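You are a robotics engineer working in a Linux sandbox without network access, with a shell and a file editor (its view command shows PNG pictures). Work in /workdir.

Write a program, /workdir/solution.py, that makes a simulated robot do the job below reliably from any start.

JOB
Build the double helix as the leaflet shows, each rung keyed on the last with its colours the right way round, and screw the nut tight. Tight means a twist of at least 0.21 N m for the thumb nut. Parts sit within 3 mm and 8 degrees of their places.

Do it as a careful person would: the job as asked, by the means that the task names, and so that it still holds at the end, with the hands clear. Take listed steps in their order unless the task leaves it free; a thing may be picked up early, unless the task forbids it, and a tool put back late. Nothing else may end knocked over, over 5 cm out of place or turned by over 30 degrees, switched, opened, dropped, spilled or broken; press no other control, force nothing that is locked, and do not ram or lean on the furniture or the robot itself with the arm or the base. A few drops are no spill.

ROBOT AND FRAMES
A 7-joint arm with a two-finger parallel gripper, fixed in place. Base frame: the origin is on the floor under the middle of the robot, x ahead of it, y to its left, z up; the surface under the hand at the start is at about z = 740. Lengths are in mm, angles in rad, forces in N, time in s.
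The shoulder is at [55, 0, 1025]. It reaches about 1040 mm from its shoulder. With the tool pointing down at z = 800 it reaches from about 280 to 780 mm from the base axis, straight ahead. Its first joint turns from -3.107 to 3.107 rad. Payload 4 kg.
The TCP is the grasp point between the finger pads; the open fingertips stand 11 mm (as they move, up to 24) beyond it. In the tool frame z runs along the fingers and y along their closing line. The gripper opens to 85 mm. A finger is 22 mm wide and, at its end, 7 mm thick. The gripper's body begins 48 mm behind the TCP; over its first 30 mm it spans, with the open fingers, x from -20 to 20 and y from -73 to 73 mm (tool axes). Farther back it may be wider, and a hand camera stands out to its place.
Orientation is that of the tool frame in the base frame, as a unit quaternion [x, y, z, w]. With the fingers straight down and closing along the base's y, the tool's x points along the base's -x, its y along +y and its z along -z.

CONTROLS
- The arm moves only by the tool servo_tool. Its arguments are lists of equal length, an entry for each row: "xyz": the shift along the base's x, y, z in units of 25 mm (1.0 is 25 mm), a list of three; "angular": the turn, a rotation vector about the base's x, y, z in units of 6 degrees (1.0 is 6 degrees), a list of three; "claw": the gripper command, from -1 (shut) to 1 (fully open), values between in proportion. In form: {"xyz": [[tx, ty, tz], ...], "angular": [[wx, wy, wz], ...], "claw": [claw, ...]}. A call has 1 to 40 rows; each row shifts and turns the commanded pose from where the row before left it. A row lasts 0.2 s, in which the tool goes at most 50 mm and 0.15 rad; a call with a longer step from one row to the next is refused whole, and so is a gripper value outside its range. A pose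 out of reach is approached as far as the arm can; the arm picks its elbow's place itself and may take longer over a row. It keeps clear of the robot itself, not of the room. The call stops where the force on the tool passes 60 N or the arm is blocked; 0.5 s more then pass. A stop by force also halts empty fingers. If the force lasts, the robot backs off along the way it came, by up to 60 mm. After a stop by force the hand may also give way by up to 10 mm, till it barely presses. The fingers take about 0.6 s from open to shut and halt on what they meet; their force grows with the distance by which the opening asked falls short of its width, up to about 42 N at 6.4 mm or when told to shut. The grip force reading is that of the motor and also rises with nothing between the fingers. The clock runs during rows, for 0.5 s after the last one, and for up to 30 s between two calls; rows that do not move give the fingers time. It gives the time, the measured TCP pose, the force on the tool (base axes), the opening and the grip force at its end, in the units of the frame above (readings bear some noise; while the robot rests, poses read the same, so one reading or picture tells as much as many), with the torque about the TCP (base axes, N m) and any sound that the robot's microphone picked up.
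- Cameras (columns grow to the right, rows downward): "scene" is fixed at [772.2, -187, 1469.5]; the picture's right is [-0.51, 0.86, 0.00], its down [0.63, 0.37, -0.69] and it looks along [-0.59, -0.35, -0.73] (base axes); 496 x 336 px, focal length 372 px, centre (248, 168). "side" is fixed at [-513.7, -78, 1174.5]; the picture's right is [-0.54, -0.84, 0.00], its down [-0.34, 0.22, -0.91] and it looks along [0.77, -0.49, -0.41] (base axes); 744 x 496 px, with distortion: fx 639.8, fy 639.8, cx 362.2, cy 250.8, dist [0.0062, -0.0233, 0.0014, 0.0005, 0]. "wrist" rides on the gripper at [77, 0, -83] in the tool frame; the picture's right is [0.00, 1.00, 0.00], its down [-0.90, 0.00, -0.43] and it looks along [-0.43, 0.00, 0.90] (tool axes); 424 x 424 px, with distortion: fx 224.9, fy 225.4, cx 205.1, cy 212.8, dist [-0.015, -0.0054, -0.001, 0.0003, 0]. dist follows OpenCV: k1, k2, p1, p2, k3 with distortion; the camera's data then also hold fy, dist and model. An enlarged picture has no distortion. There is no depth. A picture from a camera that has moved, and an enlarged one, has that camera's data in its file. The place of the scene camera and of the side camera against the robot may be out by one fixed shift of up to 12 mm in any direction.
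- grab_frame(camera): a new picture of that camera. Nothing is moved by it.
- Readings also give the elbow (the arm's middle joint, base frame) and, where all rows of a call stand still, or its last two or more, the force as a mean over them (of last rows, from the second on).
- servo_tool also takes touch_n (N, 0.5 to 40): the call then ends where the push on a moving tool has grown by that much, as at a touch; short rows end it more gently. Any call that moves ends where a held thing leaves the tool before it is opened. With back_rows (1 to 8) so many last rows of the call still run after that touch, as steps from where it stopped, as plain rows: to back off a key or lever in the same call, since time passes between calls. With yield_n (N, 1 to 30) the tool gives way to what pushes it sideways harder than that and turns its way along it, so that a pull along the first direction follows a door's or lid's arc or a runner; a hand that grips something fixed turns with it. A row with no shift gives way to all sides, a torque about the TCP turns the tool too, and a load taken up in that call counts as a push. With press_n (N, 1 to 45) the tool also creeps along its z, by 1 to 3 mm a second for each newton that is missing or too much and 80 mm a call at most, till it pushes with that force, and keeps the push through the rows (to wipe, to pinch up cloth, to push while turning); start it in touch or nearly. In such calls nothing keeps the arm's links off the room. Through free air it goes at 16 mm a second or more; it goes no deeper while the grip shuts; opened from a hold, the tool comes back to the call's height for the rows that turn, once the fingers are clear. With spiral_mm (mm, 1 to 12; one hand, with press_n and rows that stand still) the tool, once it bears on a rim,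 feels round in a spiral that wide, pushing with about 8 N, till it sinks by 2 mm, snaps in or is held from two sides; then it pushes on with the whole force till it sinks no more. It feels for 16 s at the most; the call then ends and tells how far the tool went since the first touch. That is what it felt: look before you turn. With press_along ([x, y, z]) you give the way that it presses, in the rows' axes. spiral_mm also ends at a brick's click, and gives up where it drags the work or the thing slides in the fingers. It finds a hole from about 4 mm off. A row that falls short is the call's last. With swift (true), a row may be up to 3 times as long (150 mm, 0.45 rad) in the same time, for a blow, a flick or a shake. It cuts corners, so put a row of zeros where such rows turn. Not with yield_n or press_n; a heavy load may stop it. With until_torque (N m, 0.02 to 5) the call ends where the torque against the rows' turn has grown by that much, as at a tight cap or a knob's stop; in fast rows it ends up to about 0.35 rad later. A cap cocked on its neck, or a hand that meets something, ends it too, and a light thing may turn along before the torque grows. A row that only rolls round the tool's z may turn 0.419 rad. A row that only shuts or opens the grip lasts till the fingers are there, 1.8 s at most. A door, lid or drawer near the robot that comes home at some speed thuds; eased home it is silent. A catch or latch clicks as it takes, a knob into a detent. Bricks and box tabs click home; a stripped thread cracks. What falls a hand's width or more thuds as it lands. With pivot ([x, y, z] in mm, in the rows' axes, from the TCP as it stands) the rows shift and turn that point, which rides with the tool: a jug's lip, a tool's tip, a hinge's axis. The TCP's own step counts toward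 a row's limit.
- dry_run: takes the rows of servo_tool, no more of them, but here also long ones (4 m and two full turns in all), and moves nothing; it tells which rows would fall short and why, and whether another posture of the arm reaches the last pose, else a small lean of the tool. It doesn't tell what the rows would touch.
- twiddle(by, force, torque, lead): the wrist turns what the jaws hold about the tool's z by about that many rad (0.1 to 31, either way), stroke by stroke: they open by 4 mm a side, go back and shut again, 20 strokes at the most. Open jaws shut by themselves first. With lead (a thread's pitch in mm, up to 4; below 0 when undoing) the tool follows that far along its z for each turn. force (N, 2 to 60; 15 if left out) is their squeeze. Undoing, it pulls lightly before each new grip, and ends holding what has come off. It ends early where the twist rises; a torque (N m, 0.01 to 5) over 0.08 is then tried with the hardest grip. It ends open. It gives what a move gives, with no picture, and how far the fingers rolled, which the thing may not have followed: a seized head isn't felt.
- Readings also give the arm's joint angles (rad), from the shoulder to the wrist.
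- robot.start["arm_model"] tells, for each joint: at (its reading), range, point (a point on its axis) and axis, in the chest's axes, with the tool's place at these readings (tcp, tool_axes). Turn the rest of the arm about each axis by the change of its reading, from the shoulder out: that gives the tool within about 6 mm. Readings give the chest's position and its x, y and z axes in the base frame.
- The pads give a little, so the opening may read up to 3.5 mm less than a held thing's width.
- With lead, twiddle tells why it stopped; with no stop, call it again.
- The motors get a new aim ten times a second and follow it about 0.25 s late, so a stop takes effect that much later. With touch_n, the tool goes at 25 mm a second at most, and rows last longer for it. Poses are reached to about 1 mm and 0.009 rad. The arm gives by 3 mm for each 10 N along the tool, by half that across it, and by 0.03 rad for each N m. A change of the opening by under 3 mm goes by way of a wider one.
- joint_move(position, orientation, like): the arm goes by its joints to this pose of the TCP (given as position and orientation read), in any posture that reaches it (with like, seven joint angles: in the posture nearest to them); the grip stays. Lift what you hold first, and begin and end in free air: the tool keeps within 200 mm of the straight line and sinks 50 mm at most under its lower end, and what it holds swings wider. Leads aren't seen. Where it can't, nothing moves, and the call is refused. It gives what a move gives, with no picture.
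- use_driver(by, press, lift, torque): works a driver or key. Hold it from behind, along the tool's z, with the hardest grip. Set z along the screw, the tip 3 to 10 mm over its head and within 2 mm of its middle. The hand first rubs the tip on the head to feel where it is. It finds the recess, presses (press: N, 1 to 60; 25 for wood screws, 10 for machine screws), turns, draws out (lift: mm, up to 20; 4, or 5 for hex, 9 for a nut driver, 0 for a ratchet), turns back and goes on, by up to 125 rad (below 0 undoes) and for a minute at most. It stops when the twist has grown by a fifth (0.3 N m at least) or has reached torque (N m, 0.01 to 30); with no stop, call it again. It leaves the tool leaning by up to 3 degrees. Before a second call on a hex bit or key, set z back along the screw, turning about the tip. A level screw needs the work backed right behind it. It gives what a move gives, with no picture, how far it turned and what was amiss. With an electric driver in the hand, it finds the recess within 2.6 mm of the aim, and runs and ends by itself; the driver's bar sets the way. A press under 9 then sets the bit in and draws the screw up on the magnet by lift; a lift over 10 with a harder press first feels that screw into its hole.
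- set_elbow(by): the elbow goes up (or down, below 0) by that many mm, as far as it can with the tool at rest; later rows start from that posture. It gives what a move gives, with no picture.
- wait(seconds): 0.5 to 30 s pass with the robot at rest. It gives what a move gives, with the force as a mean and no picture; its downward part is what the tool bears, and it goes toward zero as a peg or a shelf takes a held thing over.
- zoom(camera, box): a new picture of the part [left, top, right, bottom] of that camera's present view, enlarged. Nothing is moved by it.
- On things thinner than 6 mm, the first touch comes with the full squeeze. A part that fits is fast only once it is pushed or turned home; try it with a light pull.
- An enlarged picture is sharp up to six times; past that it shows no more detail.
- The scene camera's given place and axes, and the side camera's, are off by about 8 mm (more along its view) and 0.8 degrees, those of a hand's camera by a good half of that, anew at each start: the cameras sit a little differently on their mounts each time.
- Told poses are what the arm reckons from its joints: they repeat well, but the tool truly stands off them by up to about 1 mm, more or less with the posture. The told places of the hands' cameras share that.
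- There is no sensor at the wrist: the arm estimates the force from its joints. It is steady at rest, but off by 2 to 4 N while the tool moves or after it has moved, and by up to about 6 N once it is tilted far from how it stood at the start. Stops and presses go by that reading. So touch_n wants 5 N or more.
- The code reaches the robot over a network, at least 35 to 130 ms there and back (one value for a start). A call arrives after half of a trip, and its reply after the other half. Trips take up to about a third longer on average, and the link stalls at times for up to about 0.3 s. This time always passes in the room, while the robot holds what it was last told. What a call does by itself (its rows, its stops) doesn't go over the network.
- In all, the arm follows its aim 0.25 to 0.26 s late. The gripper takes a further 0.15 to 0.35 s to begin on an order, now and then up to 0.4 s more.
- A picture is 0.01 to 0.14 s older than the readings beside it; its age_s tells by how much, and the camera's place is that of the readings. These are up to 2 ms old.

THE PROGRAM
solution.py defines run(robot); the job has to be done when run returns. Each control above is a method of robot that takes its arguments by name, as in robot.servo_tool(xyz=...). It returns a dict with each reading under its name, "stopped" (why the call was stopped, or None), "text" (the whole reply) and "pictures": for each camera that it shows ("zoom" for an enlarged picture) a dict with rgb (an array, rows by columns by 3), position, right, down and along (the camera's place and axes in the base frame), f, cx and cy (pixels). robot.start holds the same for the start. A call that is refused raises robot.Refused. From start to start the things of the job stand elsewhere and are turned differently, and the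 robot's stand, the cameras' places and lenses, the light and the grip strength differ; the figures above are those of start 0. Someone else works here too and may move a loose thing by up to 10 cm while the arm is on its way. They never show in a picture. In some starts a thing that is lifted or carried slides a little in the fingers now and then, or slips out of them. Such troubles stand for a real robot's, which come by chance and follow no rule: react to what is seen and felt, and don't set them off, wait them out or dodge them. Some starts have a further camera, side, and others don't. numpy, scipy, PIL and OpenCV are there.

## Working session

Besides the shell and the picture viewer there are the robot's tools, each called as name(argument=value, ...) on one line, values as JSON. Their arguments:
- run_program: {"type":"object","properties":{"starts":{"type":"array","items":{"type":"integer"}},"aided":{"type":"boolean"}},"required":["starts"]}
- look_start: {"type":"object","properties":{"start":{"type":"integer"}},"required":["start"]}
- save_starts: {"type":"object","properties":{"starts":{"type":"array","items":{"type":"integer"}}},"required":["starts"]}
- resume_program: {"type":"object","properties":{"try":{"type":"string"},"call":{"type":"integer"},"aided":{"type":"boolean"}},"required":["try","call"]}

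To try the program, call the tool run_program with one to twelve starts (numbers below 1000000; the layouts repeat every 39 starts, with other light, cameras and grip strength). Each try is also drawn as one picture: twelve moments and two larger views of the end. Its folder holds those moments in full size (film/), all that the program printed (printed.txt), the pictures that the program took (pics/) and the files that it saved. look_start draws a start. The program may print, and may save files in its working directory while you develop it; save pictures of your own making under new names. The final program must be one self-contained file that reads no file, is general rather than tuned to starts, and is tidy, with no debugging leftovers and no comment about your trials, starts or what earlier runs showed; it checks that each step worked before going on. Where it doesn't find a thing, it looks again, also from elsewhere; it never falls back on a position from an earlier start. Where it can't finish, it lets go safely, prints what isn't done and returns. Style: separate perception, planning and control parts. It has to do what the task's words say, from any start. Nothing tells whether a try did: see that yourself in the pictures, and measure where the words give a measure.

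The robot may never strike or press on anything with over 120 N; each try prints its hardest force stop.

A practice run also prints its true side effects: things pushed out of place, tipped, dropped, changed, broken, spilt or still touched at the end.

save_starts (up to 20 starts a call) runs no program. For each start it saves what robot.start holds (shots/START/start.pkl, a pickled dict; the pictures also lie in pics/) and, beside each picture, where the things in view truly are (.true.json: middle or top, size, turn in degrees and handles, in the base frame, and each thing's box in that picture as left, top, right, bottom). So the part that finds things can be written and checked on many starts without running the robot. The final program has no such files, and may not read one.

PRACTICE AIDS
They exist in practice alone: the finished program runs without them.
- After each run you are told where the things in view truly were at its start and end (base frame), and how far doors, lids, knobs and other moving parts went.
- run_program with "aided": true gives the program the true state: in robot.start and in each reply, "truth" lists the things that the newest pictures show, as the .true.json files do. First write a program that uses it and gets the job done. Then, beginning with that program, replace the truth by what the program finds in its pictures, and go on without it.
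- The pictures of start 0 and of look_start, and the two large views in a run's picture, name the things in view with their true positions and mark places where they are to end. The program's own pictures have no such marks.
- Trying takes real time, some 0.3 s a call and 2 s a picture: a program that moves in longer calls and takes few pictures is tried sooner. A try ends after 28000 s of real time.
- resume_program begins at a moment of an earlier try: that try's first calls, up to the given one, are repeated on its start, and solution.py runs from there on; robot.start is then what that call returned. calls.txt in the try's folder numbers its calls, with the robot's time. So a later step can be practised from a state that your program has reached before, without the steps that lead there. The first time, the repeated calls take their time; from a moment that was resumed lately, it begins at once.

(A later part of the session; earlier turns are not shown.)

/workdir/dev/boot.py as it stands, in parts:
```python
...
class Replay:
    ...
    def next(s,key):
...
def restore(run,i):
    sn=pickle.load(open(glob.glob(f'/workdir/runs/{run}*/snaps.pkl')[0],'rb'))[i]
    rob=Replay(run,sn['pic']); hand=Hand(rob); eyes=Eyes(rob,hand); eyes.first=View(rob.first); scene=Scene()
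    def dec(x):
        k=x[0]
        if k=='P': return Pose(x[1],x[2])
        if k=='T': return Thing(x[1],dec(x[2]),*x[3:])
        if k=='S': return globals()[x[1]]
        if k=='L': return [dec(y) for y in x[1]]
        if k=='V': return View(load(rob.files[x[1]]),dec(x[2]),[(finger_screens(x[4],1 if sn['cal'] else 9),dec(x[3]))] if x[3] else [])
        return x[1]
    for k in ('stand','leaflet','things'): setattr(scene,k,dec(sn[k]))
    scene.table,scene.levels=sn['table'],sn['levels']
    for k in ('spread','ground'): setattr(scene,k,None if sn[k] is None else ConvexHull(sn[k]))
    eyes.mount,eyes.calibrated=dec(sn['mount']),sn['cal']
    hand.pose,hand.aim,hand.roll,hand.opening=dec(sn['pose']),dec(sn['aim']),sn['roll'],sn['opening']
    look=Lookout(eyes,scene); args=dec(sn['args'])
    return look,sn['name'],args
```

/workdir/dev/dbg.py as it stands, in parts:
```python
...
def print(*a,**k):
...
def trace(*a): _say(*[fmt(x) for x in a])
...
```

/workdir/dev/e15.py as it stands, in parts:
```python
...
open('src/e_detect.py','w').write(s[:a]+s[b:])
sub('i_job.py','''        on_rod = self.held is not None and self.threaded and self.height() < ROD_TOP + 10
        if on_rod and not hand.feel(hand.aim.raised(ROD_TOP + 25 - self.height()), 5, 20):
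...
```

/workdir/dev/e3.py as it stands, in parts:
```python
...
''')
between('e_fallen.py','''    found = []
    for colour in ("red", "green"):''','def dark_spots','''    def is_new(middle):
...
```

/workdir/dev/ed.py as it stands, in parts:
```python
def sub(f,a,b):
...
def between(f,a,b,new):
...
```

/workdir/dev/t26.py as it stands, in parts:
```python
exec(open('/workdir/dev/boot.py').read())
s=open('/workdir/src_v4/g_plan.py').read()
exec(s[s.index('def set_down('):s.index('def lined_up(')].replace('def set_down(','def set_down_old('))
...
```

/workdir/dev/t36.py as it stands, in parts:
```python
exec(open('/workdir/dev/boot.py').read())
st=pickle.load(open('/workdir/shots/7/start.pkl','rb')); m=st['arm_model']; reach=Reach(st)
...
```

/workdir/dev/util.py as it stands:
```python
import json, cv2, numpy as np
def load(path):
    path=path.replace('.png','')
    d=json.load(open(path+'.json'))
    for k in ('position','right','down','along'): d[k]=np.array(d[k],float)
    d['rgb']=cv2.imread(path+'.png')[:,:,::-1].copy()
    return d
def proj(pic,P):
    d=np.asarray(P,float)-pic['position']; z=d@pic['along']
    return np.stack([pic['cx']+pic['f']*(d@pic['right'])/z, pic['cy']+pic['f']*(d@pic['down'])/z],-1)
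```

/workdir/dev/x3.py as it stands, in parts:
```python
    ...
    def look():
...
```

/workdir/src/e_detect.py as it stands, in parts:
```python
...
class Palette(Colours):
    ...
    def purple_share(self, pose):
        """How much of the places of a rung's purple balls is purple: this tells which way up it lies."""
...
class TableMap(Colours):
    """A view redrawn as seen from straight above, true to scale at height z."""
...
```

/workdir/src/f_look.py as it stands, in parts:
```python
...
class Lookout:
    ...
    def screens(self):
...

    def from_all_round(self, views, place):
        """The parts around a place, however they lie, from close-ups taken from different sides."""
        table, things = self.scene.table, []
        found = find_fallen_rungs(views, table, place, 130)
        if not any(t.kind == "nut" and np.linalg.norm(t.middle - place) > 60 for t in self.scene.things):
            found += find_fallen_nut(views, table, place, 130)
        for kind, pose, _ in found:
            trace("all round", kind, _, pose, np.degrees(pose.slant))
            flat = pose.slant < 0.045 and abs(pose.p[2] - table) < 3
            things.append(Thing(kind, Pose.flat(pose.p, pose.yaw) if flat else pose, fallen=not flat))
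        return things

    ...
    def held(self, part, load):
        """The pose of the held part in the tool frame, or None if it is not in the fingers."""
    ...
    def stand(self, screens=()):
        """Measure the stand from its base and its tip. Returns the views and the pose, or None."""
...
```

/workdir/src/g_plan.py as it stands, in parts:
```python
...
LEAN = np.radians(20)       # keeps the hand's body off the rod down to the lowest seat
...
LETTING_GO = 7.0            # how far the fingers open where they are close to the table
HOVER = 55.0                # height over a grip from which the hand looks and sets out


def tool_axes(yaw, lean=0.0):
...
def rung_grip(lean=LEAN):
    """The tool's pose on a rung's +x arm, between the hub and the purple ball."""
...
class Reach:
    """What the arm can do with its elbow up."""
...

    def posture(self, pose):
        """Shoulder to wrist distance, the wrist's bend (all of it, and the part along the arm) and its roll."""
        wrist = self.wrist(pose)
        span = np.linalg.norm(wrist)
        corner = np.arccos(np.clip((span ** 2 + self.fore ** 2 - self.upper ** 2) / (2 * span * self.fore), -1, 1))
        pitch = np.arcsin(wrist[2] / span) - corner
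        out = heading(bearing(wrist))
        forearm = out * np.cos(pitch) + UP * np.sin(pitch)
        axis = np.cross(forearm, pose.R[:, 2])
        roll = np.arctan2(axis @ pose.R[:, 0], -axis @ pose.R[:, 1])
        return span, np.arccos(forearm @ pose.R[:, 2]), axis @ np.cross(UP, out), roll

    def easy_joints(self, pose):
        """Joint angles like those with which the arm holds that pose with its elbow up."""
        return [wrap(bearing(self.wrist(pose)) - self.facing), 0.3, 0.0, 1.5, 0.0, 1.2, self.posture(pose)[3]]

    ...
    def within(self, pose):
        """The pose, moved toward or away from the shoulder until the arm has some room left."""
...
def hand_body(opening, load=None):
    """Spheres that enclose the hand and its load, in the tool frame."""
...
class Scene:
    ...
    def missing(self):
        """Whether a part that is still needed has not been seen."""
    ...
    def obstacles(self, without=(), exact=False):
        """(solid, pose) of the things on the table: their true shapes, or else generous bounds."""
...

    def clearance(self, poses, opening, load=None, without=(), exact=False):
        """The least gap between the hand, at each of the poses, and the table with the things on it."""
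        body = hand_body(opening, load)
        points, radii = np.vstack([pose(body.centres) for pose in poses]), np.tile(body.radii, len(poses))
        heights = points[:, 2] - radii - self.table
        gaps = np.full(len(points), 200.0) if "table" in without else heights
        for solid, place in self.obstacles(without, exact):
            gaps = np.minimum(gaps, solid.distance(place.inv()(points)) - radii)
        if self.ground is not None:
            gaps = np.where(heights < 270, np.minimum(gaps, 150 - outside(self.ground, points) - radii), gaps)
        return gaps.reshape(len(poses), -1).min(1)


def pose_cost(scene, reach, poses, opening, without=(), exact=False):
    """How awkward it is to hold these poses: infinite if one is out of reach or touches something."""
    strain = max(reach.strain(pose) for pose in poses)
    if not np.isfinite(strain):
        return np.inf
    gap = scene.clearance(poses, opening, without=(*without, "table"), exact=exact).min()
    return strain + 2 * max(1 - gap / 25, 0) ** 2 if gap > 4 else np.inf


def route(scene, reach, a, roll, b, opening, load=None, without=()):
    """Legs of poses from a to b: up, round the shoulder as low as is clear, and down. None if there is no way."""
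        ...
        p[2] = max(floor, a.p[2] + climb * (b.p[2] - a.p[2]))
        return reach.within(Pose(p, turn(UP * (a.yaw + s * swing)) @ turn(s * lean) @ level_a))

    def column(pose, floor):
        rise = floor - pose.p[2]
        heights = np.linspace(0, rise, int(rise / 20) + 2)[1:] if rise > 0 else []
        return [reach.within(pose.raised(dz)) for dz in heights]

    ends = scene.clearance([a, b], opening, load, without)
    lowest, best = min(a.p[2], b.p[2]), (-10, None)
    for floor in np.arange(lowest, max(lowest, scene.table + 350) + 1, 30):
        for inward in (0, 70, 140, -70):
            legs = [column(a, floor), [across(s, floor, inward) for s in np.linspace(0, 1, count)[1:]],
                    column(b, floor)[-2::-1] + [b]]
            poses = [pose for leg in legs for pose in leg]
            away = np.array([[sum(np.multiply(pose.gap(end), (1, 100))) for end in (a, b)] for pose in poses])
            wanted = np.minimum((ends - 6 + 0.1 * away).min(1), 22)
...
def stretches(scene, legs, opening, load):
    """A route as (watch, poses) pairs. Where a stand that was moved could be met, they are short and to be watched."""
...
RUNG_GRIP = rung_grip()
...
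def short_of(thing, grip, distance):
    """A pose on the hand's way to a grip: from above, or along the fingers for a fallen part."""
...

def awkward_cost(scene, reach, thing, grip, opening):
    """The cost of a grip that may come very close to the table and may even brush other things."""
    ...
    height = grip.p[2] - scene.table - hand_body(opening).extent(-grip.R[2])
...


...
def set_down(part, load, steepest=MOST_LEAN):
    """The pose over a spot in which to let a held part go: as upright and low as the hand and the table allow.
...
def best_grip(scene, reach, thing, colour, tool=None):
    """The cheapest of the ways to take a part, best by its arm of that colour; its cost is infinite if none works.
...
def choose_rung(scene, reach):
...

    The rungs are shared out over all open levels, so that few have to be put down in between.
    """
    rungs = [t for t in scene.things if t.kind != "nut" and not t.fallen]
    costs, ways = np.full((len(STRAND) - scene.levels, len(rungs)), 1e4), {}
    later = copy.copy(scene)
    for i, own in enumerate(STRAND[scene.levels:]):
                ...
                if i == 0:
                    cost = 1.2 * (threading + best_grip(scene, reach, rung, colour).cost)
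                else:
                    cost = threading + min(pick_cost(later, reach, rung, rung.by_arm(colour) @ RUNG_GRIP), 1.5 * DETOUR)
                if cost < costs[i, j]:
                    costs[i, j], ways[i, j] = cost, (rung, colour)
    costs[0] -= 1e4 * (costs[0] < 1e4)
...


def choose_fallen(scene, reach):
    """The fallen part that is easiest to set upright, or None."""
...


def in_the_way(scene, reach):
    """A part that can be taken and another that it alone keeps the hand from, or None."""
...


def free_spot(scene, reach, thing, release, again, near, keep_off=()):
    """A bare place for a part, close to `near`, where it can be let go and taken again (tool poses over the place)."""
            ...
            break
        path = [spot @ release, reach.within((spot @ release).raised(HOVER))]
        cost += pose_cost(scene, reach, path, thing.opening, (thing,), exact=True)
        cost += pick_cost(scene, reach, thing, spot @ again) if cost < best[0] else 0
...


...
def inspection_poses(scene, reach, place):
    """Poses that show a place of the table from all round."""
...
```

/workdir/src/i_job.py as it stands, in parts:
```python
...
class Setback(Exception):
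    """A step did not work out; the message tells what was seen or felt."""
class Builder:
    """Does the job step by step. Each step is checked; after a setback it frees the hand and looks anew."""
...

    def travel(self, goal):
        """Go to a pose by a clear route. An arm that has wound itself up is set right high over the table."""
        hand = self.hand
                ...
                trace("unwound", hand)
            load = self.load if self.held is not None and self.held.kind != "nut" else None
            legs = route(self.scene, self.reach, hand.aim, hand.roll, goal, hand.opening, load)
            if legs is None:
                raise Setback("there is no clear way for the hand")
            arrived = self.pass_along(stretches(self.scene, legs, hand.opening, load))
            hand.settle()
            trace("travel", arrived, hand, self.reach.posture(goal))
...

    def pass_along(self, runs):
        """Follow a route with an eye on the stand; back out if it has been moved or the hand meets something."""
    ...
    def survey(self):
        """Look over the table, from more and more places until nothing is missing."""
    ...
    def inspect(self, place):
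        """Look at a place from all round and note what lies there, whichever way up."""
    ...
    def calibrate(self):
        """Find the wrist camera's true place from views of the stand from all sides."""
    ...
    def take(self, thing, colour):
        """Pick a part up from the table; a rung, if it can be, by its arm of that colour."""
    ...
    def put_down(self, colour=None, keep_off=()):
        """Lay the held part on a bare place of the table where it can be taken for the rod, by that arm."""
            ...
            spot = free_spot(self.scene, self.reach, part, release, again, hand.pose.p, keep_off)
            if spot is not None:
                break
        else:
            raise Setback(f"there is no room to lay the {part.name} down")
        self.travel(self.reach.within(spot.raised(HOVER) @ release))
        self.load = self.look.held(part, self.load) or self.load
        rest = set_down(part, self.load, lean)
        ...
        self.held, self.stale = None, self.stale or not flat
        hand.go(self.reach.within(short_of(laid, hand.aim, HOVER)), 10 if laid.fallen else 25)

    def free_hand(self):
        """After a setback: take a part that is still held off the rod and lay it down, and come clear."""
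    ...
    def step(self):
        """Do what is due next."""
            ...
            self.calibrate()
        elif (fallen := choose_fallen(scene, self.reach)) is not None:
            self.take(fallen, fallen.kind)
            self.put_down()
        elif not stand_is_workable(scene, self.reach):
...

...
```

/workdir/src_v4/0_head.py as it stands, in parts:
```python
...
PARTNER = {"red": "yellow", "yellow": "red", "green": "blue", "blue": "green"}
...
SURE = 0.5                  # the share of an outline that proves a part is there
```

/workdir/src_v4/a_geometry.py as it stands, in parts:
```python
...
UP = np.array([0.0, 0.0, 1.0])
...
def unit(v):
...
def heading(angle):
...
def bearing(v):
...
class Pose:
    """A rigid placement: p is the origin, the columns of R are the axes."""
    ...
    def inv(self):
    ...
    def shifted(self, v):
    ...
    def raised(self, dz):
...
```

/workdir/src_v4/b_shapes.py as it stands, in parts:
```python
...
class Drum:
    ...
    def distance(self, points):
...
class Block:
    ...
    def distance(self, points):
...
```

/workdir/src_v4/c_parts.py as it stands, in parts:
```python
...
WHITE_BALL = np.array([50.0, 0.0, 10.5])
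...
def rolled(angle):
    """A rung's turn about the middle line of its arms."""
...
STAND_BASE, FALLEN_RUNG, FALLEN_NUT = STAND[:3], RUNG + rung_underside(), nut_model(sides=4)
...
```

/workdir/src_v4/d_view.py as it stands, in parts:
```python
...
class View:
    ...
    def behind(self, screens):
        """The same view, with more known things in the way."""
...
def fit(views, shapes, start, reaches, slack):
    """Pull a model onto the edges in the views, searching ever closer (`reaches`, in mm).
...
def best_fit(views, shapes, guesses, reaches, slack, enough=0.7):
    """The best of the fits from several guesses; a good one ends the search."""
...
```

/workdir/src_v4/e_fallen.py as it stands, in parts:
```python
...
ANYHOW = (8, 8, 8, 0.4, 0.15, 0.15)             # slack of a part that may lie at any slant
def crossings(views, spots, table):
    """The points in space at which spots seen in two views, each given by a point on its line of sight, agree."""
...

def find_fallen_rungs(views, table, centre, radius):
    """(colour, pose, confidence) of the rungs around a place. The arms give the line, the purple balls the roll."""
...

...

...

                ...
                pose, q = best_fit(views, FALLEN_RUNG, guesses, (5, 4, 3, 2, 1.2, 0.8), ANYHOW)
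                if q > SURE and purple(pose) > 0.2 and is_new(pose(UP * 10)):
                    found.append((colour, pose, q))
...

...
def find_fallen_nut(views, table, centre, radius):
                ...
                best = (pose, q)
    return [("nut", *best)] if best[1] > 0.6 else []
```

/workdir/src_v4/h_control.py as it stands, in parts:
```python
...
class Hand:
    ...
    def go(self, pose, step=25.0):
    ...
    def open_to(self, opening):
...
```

View /workdir/dev/o.png

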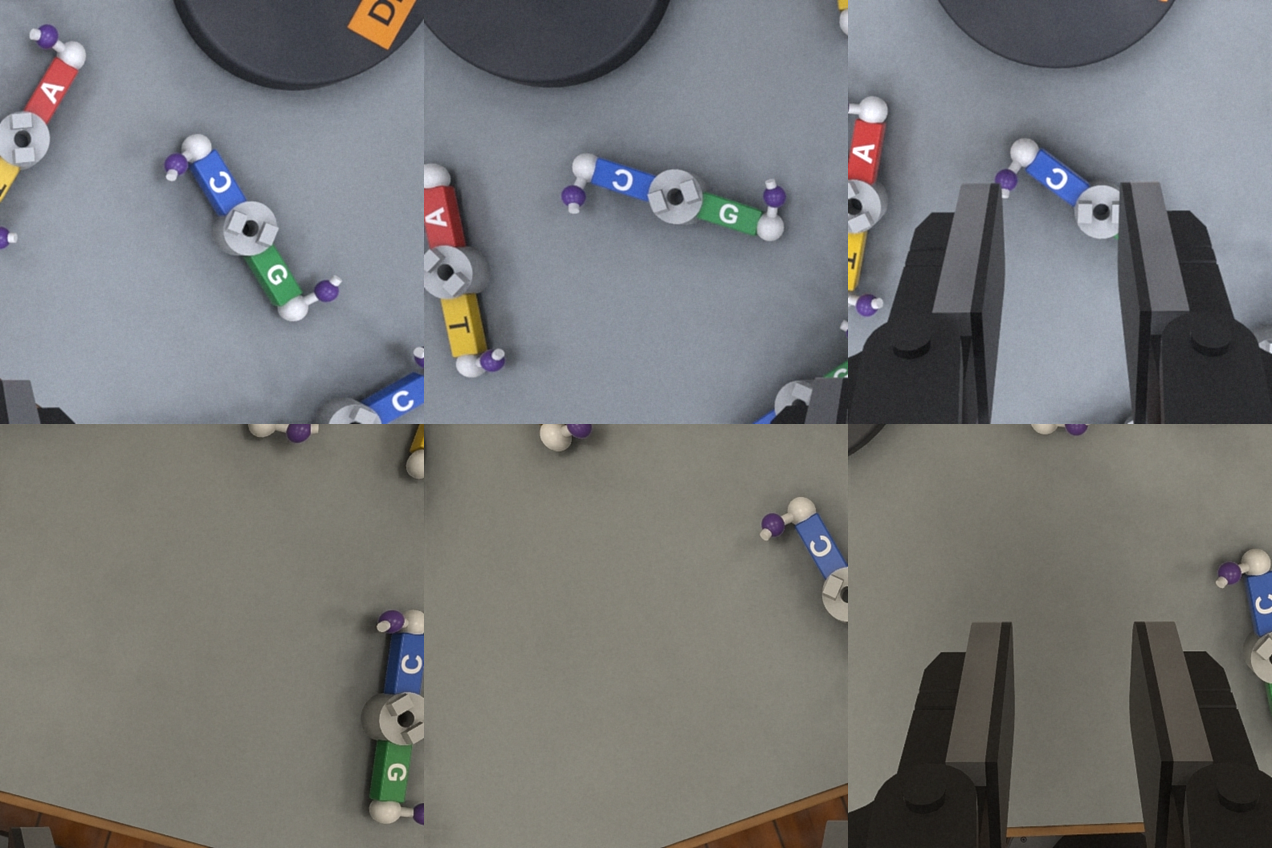

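```bash
cd /workdir && cat > dev/t37.py <<'EOF'
exec(open('/workdir/dev/boot.py').read())
import multiprocessing as mp
def job(a):
    run,i=a; out=[]
    look,name,(views,place)=restore(run,i); table=look.scene.table
    views=[v.behind(look.screens()) for v in views]
    charts, palettes = [TableMap(view, table + 16, place, 130) for view in views], list(map(Palette, views))
    arms = {name: crossings(views, [chart.arms(name) for chart in charts], table) for name in PARTNER}
    purple=lambda pose: np.mean([palette.purple_share(pose) for palette in palettes])
    for colour in ("red", "green"):
        for a, b in itertools.product(arms[colour], arms[PARTNER[colour]]):
            middle, x = (a + b) / 2 - UP * 4, unit(a - b)
            if 46 < np.linalg.norm(a - b) < 74:
                y = unit(np.cross(UP, x))
                level = Pose(middle, np.stack([x, y, np.cross(x, y)], 1)) @ Pose(-UP * WHITE_BALL[2])
                guesses = sorted((level @ rolled(roll) for roll in np.arange(0, 2 * np.pi, 0.3)), key=purple)[:-5:-1]
                pose, q = best_fit(views, FALLEN_RUNG, guesses, (5, 4, 3, 2, 1.2, 0.8), ANYHOW)
                each=[fit([v],FALLEN_RUNG,pose,(2,1.2,0.8),(2,2,2,0.01,0.01,0.01))[1] for v in views]
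                out.append('%s %3d %-5s q %.2f each %s med %.2f pur %.2f slant %3.0f z %.1f'%(run,i,colour,q,np.round(each,2),np.median(each),purple(pose),np.degrees(pose.slant),pose(UP*10)[2]-table))
    return out
jobs=[]
for d in sorted(glob.glob('/workdir/runs/044_start*')):
    run=d.split('/')[-1]; sn=pickle.load(open(d+'/snaps.pkl','rb'))
    ids=[i for i,s in enumerate(sn) if s['name']=='from_all_round']
    jobs+=[(run+'/' ,i) for i in ids[::2]]
def safe(a):
    try: return job((a[0].rstrip('/'),a[1]))
    except Exception as e: return ['ERR %s %r'%(a,e)]
_g=glob.glob
def g2(p):
    import re
    return _g(re.sub(r'(044_start\d+)\*',r'\1',p))
glob.glob=g2
with mp.Pool(8) as p:
    for o in p.imap(safe,jobs): 
        for l in o: print(l,flush=True)
EOF
nproc; time python dev/t37.py > /tmp/t37.txt; wc -l /tmp/t37.txt; sort -k5,5n /tmp/t37.txt | head -70
```

```text
2
267 /tmp/t37.txt
044_start4  49 green q 0.16 each [0.17 0.22 0.14] med 0.17 pur 0.00 slant  53 z 5.6
044_start4 122 red   q 0.17 each [0.18 0.19 0.27] med 0.19 pur 0.00 slant  18 z 10.6
044_start4  67 green q 0.18 each [0.2  0.21 0.16] med 0.20 pur 0.00 slant  32 z 8.2
044_start4  98 green q 0.18 each [0.23 0.12 0.17] med 0.17 pur 0.00 slant  66 z 4.1
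044_start4 122 red   q 0.18 each [0.23 0.19 0.  ] med 0.19 pur 0.00 slant  69 z 9.6
044_start8  80 green q 0.18 each [0.19 0.15 0.26] med 0.19 pur 0.32 slant 105 z 6.9
044_start3  86 green q 0.21 each [0.21 0.2  0.24] med 0.21 pur 0.05 slant 101 z 6.2
044_start8  80 green q 0.21 each [0.25 0.27 0.22] med 0.25 pur 0.47 slant 121 z 7.2
044_start8 124 green q 0.21 each [0.22 0.26 0.21] med 0.23 pur 0.41 slant 147 z 8.1
044_start8 102 green q 0.22 each [0.17 0.26 0.21] med 0.21 pur 0.49 slant 116 z 10.1
044_start8 102 green q 0.22 each [0.22 0.26 0.27] med 0.26 pur 0.48 slant 125 z 8.8
044_start8 124 green q 0.22 each [0.23 0.22 0.29] med 0.23 pur 0.48 slant 126 z 9.1
044_start12  22 red   q 0.23 each [0.23 0.24 0.24] med 0.24 pur 0.00 slant  76 z 4.8
044_start12  22 red   q 0.23 each [0.25 0.27 0.29] med 0.27 pur 0.00 slant  70 z 3.0
044_start8 142 green q 0.24 each [0.24 0.22 0.29] med 0.24 pur 0.48 slant 114 z 9.2
044_start3 132 green q 0.25 each [0.28 0.25 0.  ] med 0.25 pur 0.15 slant  36 z 95.8
044_start8 142 green q 0.25 each [0.24 0.19 0.32] med 0.24 pur 0.48 slant 113 z 6.3
044_start11  89 red   q 0.26 each [0.28 0.22 0.29] med 0.28 pur 0.00 slant  29 z 9.2
044_start3  86 green q 0.26 each [0.26 0.27 0.31] med 0.27 pur 0.12 slant 118 z 92.5
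044_start8 142 green q 0.26 each [0.2  0.27 0.29] med 0.27 pur 0.47 slant 127 z 7.6
044_start11  89 red   q 0.27 each [0.25 0.28 0.31] med 0.28 pur 0.00 slant  40 z 9.5
044_start11  89 red   q 0.27 each [0.28 0.34 0.31] med 0.31 pur 0.00 slant  63 z 14.0
044_start12  40 red   q 0.27 each [0.27 0.28 0.28] med 0.28 pur 0.00 slant  15 z 3.4
044_start12  66 red   q 0.27 each [0.28 0.27 0.32] med 0.28 pur 0.00 slant  61 z 15.3
044_start11  89 red   q 0.28 each [0.31 0.24 0.33] med 0.31 pur 0.00 slant  16 z 8.4
044_start12  40 red   q 0.29 each [0.25 0.27 0.37] med 0.27 pur 0.00 slant   4 z 9.4
044_start7  23 green q 0.30 each [0.28 0.41 0.33] med 0.33 pur 0.23 slant  30 z 11.2
044_start1 177 red   q 0.31 each [0.39 0.34 0.33 0.32] med 0.34 pur 0.13 slant  20 z 15.1
044_start6 103 red   q 0.31 each [0.21 0.35 0.39] med 0.35 pur 0.20 slant  31 z 16.3
044_start1 151 green q 0.32 each [0.29 0.47 0.34] med 0.34 pur 0.30 slant  23 z 24.9
044_start1 153 green q 0.32 each [0.25 0.47 0.37 0.   0.29] med 0.29 pur 0.19 slant  24 z 25.3
044_start1 177 green q 0.32 each [0.34 0.38 0.38 0.34] med 0.36 pur 0.45 slant 111 z 14.3
044_start6  49 red   q 0.32 each [0.36 0.35 0.26 0.36 0.35] med 0.35 pur 0.30 slant  33 z 10.5
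044_start6  25 red   q 0.33 each [0.4  0.26 0.47] med 0.40 pur 0.09 slant  36 z 83.7
044_start6  49 red   q 0.33 each [0.29 0.3  0.45 0.31 0.43] med 0.31 pur 0.19 slant  40 z 4.4
044_start0 124 red   q 0.36 each [0.57 0.29 0.7 ] med 0.57 pur 0.78 slant   6 z 9.5
044_start1 173 green q 0.36 each [0.36 0.51 0.27 0.35 0.34] med 0.35 pur 0.38 slant 153 z 4.5
044_start1 211 red   q 0.36 each [0.32 0.51 0.55 0.41 0.31] med 0.41 pur 0.36 slant  89 z 9.1
044_start1 157 red   q 0.37 each [0.31 0.47 0.49 0.41] med 0.44 pur 0.18 slant  64 z 6.8
044_start3 132 green q 0.38 each [0.45 0.31 0.33] med 0.33 pur 0.41 slant  65 z 3.9
044_start6  49 red   q 0.39 each [0.47 0.34 0.45 0.43 0.39] med 0.43 pur 0.16 slant  74 z 8.5
044_start6  49 red   q 0.39 each [0.56 0.51 0.43 0.46 0.61] med 0.51 pur 0.91 slant  16 z 9.7
044_start1 171 green q 0.42 each [0.43 0.53 0.37] med 0.43 pur 0.62 slant 157 z 5.6
044_start6 160 red   q 0.43 each [0.72 0.31 0.64] med 0.64 pur 0.41 slant   8 z 8.7
044_start6 174 red   q 0.44 each [0.65 0.29 0.58 0.  ] med 0.43 pur 0.29 slant  10 z 7.0
044_start0  22 red   q 0.45 each [0.67 0.44 0.42] med 0.44 pur 0.51 slant   6 z 6.3
044_start6 160 red   q 0.47 each [0.89 0.87 0.91] med 0.89 pur 0.56 slant   1 z 10.6
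044_start6 174 green q 0.47 each [0.88 0.88 0.89 0.  ] med 0.88 pur 0.47 slant   2 z 10.2
044_start6  47 red   q 0.48 each [0.9  0.88 0.89] med 0.89 pur 0.97 slant   2 z 10.1
044_start6  47 red   q 0.48 each [0.9  0.88 0.9 ] med 0.90 pur 0.97 slant   2 z 10.1
044_start6 160 green q 0.50 each [0.86 0.88 0.9 ] med 0.88 pur 0.96 slant   3 z 10.7
044_start6  49 red   q 0.51 each [0.9  0.89 0.91 1.   0.9 ] med 0.90 pur 0.77 slant   1 z 10.0
044_start6 174 red   q 0.51 each [0.87 0.89 0.87 0.  ] med 0.87 pur 0.40 slant   0 z 9.6
044_start6  49 red   q 0.52 each [0.9  0.89 0.91 0.47 0.9 ] med 0.90 pur 0.77 slant   1 z 10.0
044_start6  25 red   q 0.53 each [0.93 0.89 0.87] med 0.89 pur 0.96 slant   1 z 10.7
044_start6  67 green q 0.53 each [0.85 0.91 0.83] med 0.85 pur 0.61 slant   2 z 11.1
044_start6  81 green q 0.53 each [0.87 0.93 0.82] med 0.87 pur 0.94 slant   0 z 10.2
044_start6 115 green q 0.53 each [0.85 0.8  0.9  0.  ] med 0.83 pur 0.70 slant   1 z 11.2
044_start6  67 green q 0.54 each [0.84 0.92 0.83] med 0.84 pur 0.60 slant   2 z 11.0
044_start6  67 green q 0.54 each [0.84 0.92 0.83] med 0.84 pur 0.61 slant   2 z 11.0
044_start6 103 green q 0.55 each [0.88 0.85 0.87] med 0.87 pur 0.90 slant   1 z 10.0
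044_start6 103 red   q 0.55 each [0.91 0.89 0.87] med 0.89 pur 0.93 slant   1 z 10.0
044_start6 115 red   q 0.55 each [0.94 0.89 0.95 0.97] med 0.94 pur 0.94 slant   1 z 11.1
044_start1 209 red   q 0.56 each [0.9  0.72 0.78] med 0.78 pur 0.65 slant  87 z 13.8
044_start6  25 red   q 0.56 each [0.9  0.89 0.9 ] med 0.90 pur 0.91 slant   0 z 10.6
044_start6 115 red   q 0.56 each [0.94 0.89 0.95 0.97] med 0.94 pur 0.94 slant   1 z 11.0
044_start6  47 green q 0.57 each [0.82 0.81 0.  ] med 0.81 pur 0.58 slant   1 z 10.1
044_start6  49 green q 0.57 each [0.82 0.81 0.   0.   0.  ] med 0.00 pur 0.35 slant   1 z 10.1
044_start3 132 green q 0.63 each [0.9  0.85 0.91] med 0.90 pur 0.85 slant   3 z 10.9
044_start4  49 green q 0.68 each [0.95 0.85 0.82] med 0.85 pur 0.94 slant   0 z 9.8
real	0m54.120s
user	1m43.423s
sys	0m1.337s
```

```bash
cd /workdir && cat > dev/e16.py <<'EOF'
from ed import *
between('g_plan.py','''    def posture(self, pose):''','''    def easy_joints''','''    def forearm(self, pose):
        """The direction from the elbow to the wrist."""
        wrist = self.wrist(pose)
        span = np.linalg.norm(wrist)
        corner = np.arccos(np.clip((span ** 2 + self.fore ** 2 - self.upper ** 2) / (2 * span * self.fore), -1, 1))
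        pitch = np.arcsin(wrist[2] / span) - corner
        return heading(bearing(wrist)) * np.cos(pitch) + UP * np.sin(pitch)

    def forearm_centres(self, pose):
        return self.shoulder + self.wrist(pose) - np.outer(FOREARM_STATIONS, self.forearm(pose))

    def posture(self, pose):
        """Shoulder to wrist distance, the wrist's bend (all of it, and the part along the arm) and its roll."""
        wrist, forearm = self.wrist(pose), self.forearm(pose)
        axis, across = np.cross(forearm, pose.R[:, 2]), np.cross(UP, heading(bearing(wrist)))
        roll = np.arctan2(axis @ pose.R[:, 0], -axis @ pose.R[:, 1])
        return np.linalg.norm(wrist), np.arccos(forearm @ pose.R[:, 2]), axis @ across, roll

''')
sub('g_plan.py','''HOVER = 55.0                # height over a grip from which the hand looks and sets out
''','''HOVER = 55.0                # height over a grip from which the hand looks and sets out
FOREARM_STATIONS, FOREARM_RADII = (45, 90, 135, 180), (58, 62, 66, 70)   # spheres, from the wrist on
''')
sub('g_plan.py','''    def clearance(self, poses, opening, load=None, without=(), exact=False):
        """The least gap between the hand, at each of the poses, and the table with the things on it."""
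        body = hand_body(opening, load)
        points, radii = np.vstack([pose(body.centres) for pose in poses]), np.tile(body.radii, len(poses))
''','''    def clearance(self, reach, poses, opening, load=None, without=(), exact=False):
        """The least gap between the hand and forearm, at each of the poses, and the table with the things on it."""
        body = hand_body(opening, load)
        points = np.vstack([np.vstack([pose(body.centres), reach.forearm_centres(pose)]) for pose in poses])
        radii = np.tile(np.r_[body.radii, FOREARM_RADII], len(poses))
''')
s=open('src/g_plan.py').read()
s=s.replace('scene.clearance(poses,','scene.clearance(reach, poses,').replace('scene.clearance([a, b],','scene.clearance(reach, [a, b],')
open('src/g_plan.py','w').write(s)
sub('g_plan.py','''def awkward_cost(scene''','''def way_off(reach, thing, release):
    """The poses by which the hand leaves a part. A finger under it is drawn out level, or it would roll it back."""
    _, closing, pointing = release.R[2]
    poses = [release @ Pose(22 * np.array([0, np.clip(pointing / closing, -0.7, 0.7), -1]))] if abs(closing) > 0.4 else []
    return poses + [reach.within(short_of(thing, (poses or [release])[0], HOVER))]


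def awkward_cost(scene''')
sub('g_plan.py','''        path = [spot @ release, reach.within((spot @ release).raised(HOVER))]
''','''        path = [spot @ release] + [reach.within((spot @ release).raised(k * HOVER)) for k in (1, 2, 3)]
        path += way_off(reach, thing, spot @ release) if thing.fallen else []
''')
sub('i_job.py','''            load = self.load if self.held is not None and self.held.kind != "nut" else None
            legs = route(self.scene, self.reach, hand.aim, hand.roll, goal, hand.opening, load)
            if legs is None:
                raise Setback("there is no clear way for the hand")
            arrived = self.pass_along(stretches(self.scene, legs, hand.opening, load))
''','''            runs = self.way_to(goal)
            if runs is None:
                raise Setback("there is no clear way for the hand")
            arrived = self.pass_along(runs)
''')
sub('i_job.py','''    def travel(self, goal):
''','''    def way_to(self, goal):
        hand, load = self.hand, self.load if self.held is not None and self.held.kind != "nut" else None
        legs = route(self.scene, self.reach, hand.aim, hand.roll, goal, hand.opening, load)
        return legs and stretches(self.scene, legs, hand.opening, load)

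    def travel(self, goal):
''')
sub('i_job.py','''            if spot is not None:
                break
        else:
            raise Setback(f"there is no room to lay the {part.name} down")
        self.travel(self.reach.within(spot.raised(HOVER) @ release))
''','''            over = spot and self.reach.within(spot.raised(HOVER) @ release)
            if over and self.way_to(over):
                break
        else:
            raise Setback(f"there is no room to lay the {part.name} down")
        self.travel(over)
''')
sub('i_job.py','''        hand.go(self.reach.within(short_of(laid, hand.aim, HOVER)), 10 if laid.fallen else 25)
''','''        for pose in way_off(self.reach, laid, hand.aim):
            hand.go(pose, 6 if laid.fallen else 25)
''')
sub('e_fallen.py','''def find_fallen_rungs(''','''def confidence(views, shapes, pose, joint_share):
    """How well a fit is borne out. Views from afar may disagree a little, so two that each show it well will do."""
    shares = sorted(fit([view], shapes, pose, (2, 1.2, 0.8), (2, 2, 2, 0.01, 0.01, 0.01))[1] for view in views)
    return max(joint_share, shares[-2] - 0.18)


def find_fallen_rungs(''')
sub('e_fallen.py','''                if q > SURE and purple''','''                q = confidence(views, FALLEN_RUNG, pose, q)
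                if q > SURE and purple''')
sub('e_fallen.py','''    return [("nut", *best)] if best[1] > 0.6 else []
''','''    q = 0.0 if best[0] is None else confidence(views, FALLEN_NUT, *best)
    return [("nut", best[0], q)] if q > 0.6 else []
''')
EOF
PYTHONPATH=dev python dev/e16.py && grep -n "clearance(" src/*.py && grep -n "class Pose" -A62 src/a_geometry.py | grep -n "def \|__len__\|__bool__"; grep -a "all round nut" runs/0*/trace.txt runs/0*/printed.txt | cut -c1-150 | head -30
```

```text
src/g_plan.py:219:    def clearance(self, reach, poses, opening, load=None, without=(), exact=False):
src/g_plan.py:238:    gap = scene.clearance(reach, poses, opening, without=(*without, "table"), exact=exact).min()
src/g_plan.py:263:    ends = scene.clearance(reach, [a, b], opening, load, without)
src/g_plan.py:272:            spare = (scene.clearance(reach, poses, opening, load, without) - wanted).min()
src/g_plan.py:336:    gap = scene.clearance(reach, poses, opening, without=(thing, "table"), exact=True).min()
4:37-    def __init__(self, p=(0, 0, 0), R=None):
9:42-    def flat(p, yaw):
13:46-    def step(x):
16:49-    def __matmul__(self, other):
19:52-    def __call__(self, points):
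22:55-    def inv(self):
25:58-    def shifted(self, v):
28:61-    def raised(self, dz):
31:64-    def gap(self, other):
36:69-    def near(self, other, distance, angle):
40:73-    def yaw(self):
44:77-    def tilt(self):
49:82-    def slant(self):
runs/025_start5/printed.txt:#9 from_all_round all round nut 0.90 <493.6 -117.5 739.2|-0.0 0.3 11.7> 0.33
runs/025_start5/printed.txt:all round nut 0.89 <545.7 -104.9 754.0|79.5 51.6 -13.7> 90.39
runs/026_start5/printed.txt:#11 from_all_round all round nut 0.80 <632.4 -4.1 753.9|77.4 54.4 -21.3> 89.91
runs/026_start5/printed.txt:all round nut 0.81 <577.7 -38.2 758.3|-0.4 0.1 -1.6> 179.62
runs/026_start5/printed.txt:all round nut 0.87 <577.5 -38.2 758.5|-0.1 -0.1 27.9> 179.84
runs/026_start5/printed.txt:all round nut 0.83 <577.6 -38.2 759.0|-0.3 -0.0 28.4> 179.69
runs/026_start5/printed.txt:all round nut 0.85 <577.7 -38.2 758.7|-0.3 0.1 27.9> 179.69
runs/027_start5/printed.txt:all round nut 0.86 <577.5 -38.1 758.7|-2.9 0.6 -1.9> 177.03
runs/027_start5/printed.txt:#17 from_all_round all round nut 0.88 <584.7 -60.5 754.2|72.0 64.0 173.3> 89.88
runs/028_start5/printed.txt:all round nut 0.88 <489.2 -263.4 755.7|0.9 0.8 10.2> 1.21
runs/029_start5/printed.txt:all round nut 0.84 <489.2 -263.5 755.8|0.5 0.1 10.6> 0.50
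runs/029_start5/printed.txt:all round nut 0.85 <489.5 -263.6 755.1|0.4 -0.0 9.3> 0.37
runs/029_start5/printed.txt:all round nut 0.84 <489.5 -263.6 755.1|0.3 -0.1 9.6> 0.32
runs/029_start5/printed.txt:all round nut 0.84 <489.5 -263.6 755.1|0.3 -0.1 9.6> 0.32
runs/029_start5/printed.txt:all round nut 0.87 <489.5 -263.8 756.0|-0.2 0.2 9.0> 0.26
runs/029_start5/printed.txt:all round nut 0.87 <489.4 -263.7 756.0|-0.2 0.3 9.4> 0.32
runs/029_start5/printed.txt:all round nut 0.87 <489.4 -263.7 756.0|-0.2 0.3 9.4> 0.32
runs/029_start5/printed.txt:all round nut 0.86 <489.4 -263.8 755.3|-0.2 -0.1 8.9> 0.25
runs/029_start5/printed.txt:all round nut 0.85 <489.4 -263.8 755.3|-0.2 -0.1 8.9> 0.25
runs/029_start5/printed.txt:all round nut 0.85 <489.4 -263.8 755.3|-0.2 -0.1 8.9> 0.25
runs/029_start5/printed.txt:all round nut 0.88 <489.3 -263.8 755.2|-0.1 0.3 9.1> 0.27
runs/029_start5/printed.txt:all round nut 0.88 <489.3 -263.8 755.2|-0.1 0.3 9.1> 0.27
runs/029_start5/printed.txt:all round nut 0.88 <489.3 -263.8 755.2|-0.1 0.3 9.1> 0.27
runs/029_start5/printed.txt:all round nut 0.86 <489.3 -263.6 755.1|0.3 0.1 8.7> 0.31
runs/029_start5/printed.txt:all round nut 0.86 <489.3 -263.6 755.1|0.3 0.1 8.7> 0.31
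runs/029_start5/printed.txt:all round nut 0.86 <489.3 -263.6 755.1|0.3 0.1 8.7> 0.31
runs/029_start5/printed.txt:all round nut 0.86 <489.3 -263.8 755.7|-0.2 0.2 9.4> 0.28
runs/029_start5/printed.txt:all round nut 0.86 <489.3 -263.8 755.7|-0.2 0.2 9.4> 0.28
runs/029_start5/printed.txt:all round nut 0.85 <489.3 -263.8 755.7|-0.2 0.2 9.3> 0.26
runs/029_start5/printed.txt:all round nut 0.82 <489.4 -263.8 755.3|-0.1 0.1 9.6> 0.14
```

```bash
cd /workdir && cat > dev/t38.py <<'EOF'
exec(open('/workdir/dev/boot.py').read())
import re
_g=glob.glob
glob.glob=lambda p:_g(re.sub(r'(044_start\d+)\*',r'\1',p))
holds={'side':rolled(np.pi/2)@rung_grip(0).shifted((2,0,3))@Pose(-UP*2.5),'back':rolled(np.pi)@rung_grip(LEAN),'back.7':rolled(np.pi)@rung_grip(0.7)}
for st in (0,1,2,3,4,6,7,8,9,10,11,12):
    run=f'044_start{st}'; sn=pickle.load(open(f'/workdir/runs/{run}/snaps.pkl','rb'))
    reach=Reach(pickle.load(open(f'/workdir/shots/{st}/start.pkl','rb')))
    ids=[i for i,s in enumerate(sn) if s['name']=='held']
    for i in ids[0],ids[len(ids)//2]:
        look,name,(part,ld)=restore(run,i); scene=look.scene; hand=look.eyes.hand; part.fallen=True
        out=[]
        for key,hold in holds.items():
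            ld=hold.inv(); t=time.time()
            release=set_down(part,ld)@ld.inv()
            spot=free_spot(scene,reach,part,release,RUNG_GRIP,hand.pose.p)
            ok=spot and route(scene,reach,hand.aim,hand.roll,reach.within(spot.raised(HOVER)@release),14,ld)
            out.append('%s %s %.1fs'%(key,'none' if spot is None else 'ok  ' if ok else 'NOROUTE',time.time()-t))
        print(st,i,len(scene.things),' | '.join(out),flush=True)
EOF
python dev/t38.py
```

```text
0 31 10 side ok   0.5s | back ok   0.7s | back.7 ok   0.7s
0 108 10 side none 0.6s | back none 0.7s | back.7 none 0.7s
1 17 10 side none 0.2s | back none 0.2s | back.7 none 0.2s
1 98 10 side none 0.1s | back ok   0.1s | back.7 none 0.1s
2 17 10 side ok   0.5s | back ok   0.3s | back.7 ok   0.6s
2 96 10 side ok   0.5s | back ok   0.2s | back.7 ok   0.6s
3 18 10 side ok   0.6s | back ok   0.5s | back.7 ok   0.5s
3 102 10 side ok   0.5s | back ok   0.1s | back.7 ok   0.3s
4 17 10 side ok   1.2s | back ok   0.4s | back.7 none 0.3s
4 85 10 side none 0.2s | back none 0.2s | back.7 none 0.2s
6 17 10 side none 0.2s | back none 0.2s | back.7 none 0.2s
6 80 10 side none 0.3s | back none 0.3s | back.7 none 0.3s
7 17 10 side ok   0.9s | back ok   0.8s | back.7 ok   1.1s
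7 85 10 side none 0.8s | back ok   0.9s | back.7 none 0.7s
8 18 10 side none 0.4s | back none 0.4s | back.7 none 0.5s
8 107 10 side none 0.1s | back none 0.1s | back.7 none 0.1s
9 17 10 side none 0.4s | back ok   0.4s | back.7 none 0.4s
9 88 10 side none 0.1s | back none 0.1s | back.7 none 0.1s
10 17 10 side ok   1.1s | back ok   0.6s | back.7 ok   0.7s
10 87 10 side none 0.7s | back none 0.7s | back.7 none 0.7s
11 17 10 side ok   0.7s | back ok   0.8s | back.7 none 0.6s
11 104 10 side none 0.2s | back none 0.2s | back.7 none 0.2s
12 18 10 side none 0.3s | back none 0.3s | back.7 none 0.3s
12 70 10 side none 0.3s | back none 0.2s | back.7 ok   0.5s
```

```bash
cd /workdir && cat > dev/e17.py <<'EOF'
from ed import *
sub('g_plan.py','''    The rungs are shared out over all open levels, so that few have to be put down in between.
    """
    rungs = [t for t in scene.things if t.kind != "nut" and not t.fallen]
''','''    The rungs are shared out over all open levels, so that few have to be put down in between.
    A fallen one is left to the last, when there is the most room for setting it upright.
    """
    rungs = [t for t in scene.things if t.kind != "nut"]
''')
sub('g_plan.py','''                    cost = 1.2 * (threading + best_grip(scene, reach, rung, colour).cost)
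                else:
''','''                    cost = 1.2 * (threading + best_grip(scene, reach, rung, colour).cost)
                elif rung.fallen:
                    cost = threading
                else:
''')
between('g_plan.py','def choose_fallen(','def in_the_way(','''def lies_alone(scene, thing):
    centres = thing.pose(thing.body.centres)
    return all((solid.distance(at.inv()(centres)) - thing.body.radii).min() > 8
               for solid, at in scene.obstacles((thing,), exact=True))


def choose_tangled(scene, reach):
    """Of the parts that have fallen on or against something, the one that is easiest to take; or None."""
    costs = {thing: best_grip(scene, reach, thing, thing.kind).cost
             for thing in scene.things if thing.fallen and not lies_alone(scene, thing)}
    return min((thing for thing in costs if np.isfinite(costs[thing])), key=costs.get, default=None)


''')
sub('i_job.py','''        elif (fallen := choose_fallen(scene, self.reach)) is not None:
            self.take(fallen, fallen.kind)
''','''        elif (tangled := choose_tangled(scene, self.reach)) is not None:
            self.take(tangled, tangled.kind)
''')
EOF
PYTHONPATH=dev python dev/e17.py && sed -n 72,85p src/a_geometry.py && cat > dev/x11.py <<'EOF'
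RULES={'low':lambda s,h:s+0.06*(h-10),'high':lambda s,h:s+0.0*(h-10),'mid':lambda s,h:s+0.025*(h-10)}
def drill(b,cycles,nut=False):
    global unrest
    scene=b.scene
    rng=np.random.default_rng(int(abs(scene.stand.p[0])*100))
    want='back'; fails=0
    for cycle in range(cycles):
        try:
            unrest=RULES['low']
            if b.held is not None or b.hand.claw==-1:
                b.free_hand(); b.stale=True
            if b.stale: b.survey()
            thing=next((t for t in scene.things if t.fallen and t.pose.slant>0.5 and best_grip(scene,b.reach,t,t.kind).grip is not None),None); rule='low'
            if thing is None:
                want='back'; scene.tried=[]
                thing=min((t for t in scene.things if (t.kind=='nut')==nut),key=lambda t:best_grip(scene,b.reach,t,t.kind).cost+rng.random())
                rule='to side'; unrest=lambda s,h:abs(s-1.57)+0.03*(h-10)
            elif thing.pose.slant<2 and want=='back':
                rule='to back'; unrest=lambda s,h:abs(s-3.14)+0.03*(h-10)
            elif thing.pose.slant>2:
                want='up' if rng.random()<0.5 else 'back'; rule=rng.choice(['low','low','high','mid']); unrest=RULES[rule]
            before=thing.pose.slant
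            if rule.startswith('to'): scene.tried=[]
            b.take(thing,thing.kind); load=b.load
            b.put_down(); laid=scene.things[-1]
            b.travel(inspection_poses(scene,b.reach,laid.middle)[0]); b.hand.open_to(85)
            things=b.inspect(laid.middle); b.stale=scene.missing()
            near=min(things,key=lambda t:np.linalg.norm(t.middle-laid.middle),default=None)
            trace('CYCLE',thing.kind,rule,'from %.0f'%np.degrees(before),'let go %.0f com %.1f'%(np.degrees(laid.pose.slant),laid.middle[2]-scene.table),
                  'none' if near is None else 'to %.0f moved %.0f'%(np.degrees(near.pose.slant),np.linalg.norm((near.middle-laid.middle)[:2])),load,'missing' if b.stale else '')
        except b.mishaps as e:
            print('Setback',e); b.stale=True
    unrest=RULES['low']
def run(robot):
    b=Builder(robot); scene=b.scene
    b.survey(); b.calibrate()
    # room is made by putting the nearest rungs on
    for _ in range(30):
        if scene.levels>=3: break
        try: b.step()
        except b.mishaps as e:
            print('Setback',e); b.stale=True
    drill(b,10)
EOF
dev/build.sh dev/dbg.py dev/x11.py
```

```text
    @property
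    def yaw(self):
        return bearing(self.R[:, 0])

    @property
    def tilt(self):
        """The angle of the z axis to the vertical, whether it points up or down."""
        return min(self.slant, np.pi - self.slant)

    @property
    def slant(self):
        """The angle of the z axis to straight up."""
        return float(np.arccos(np.clip(self.R[2, 2], -1, 1)))
```

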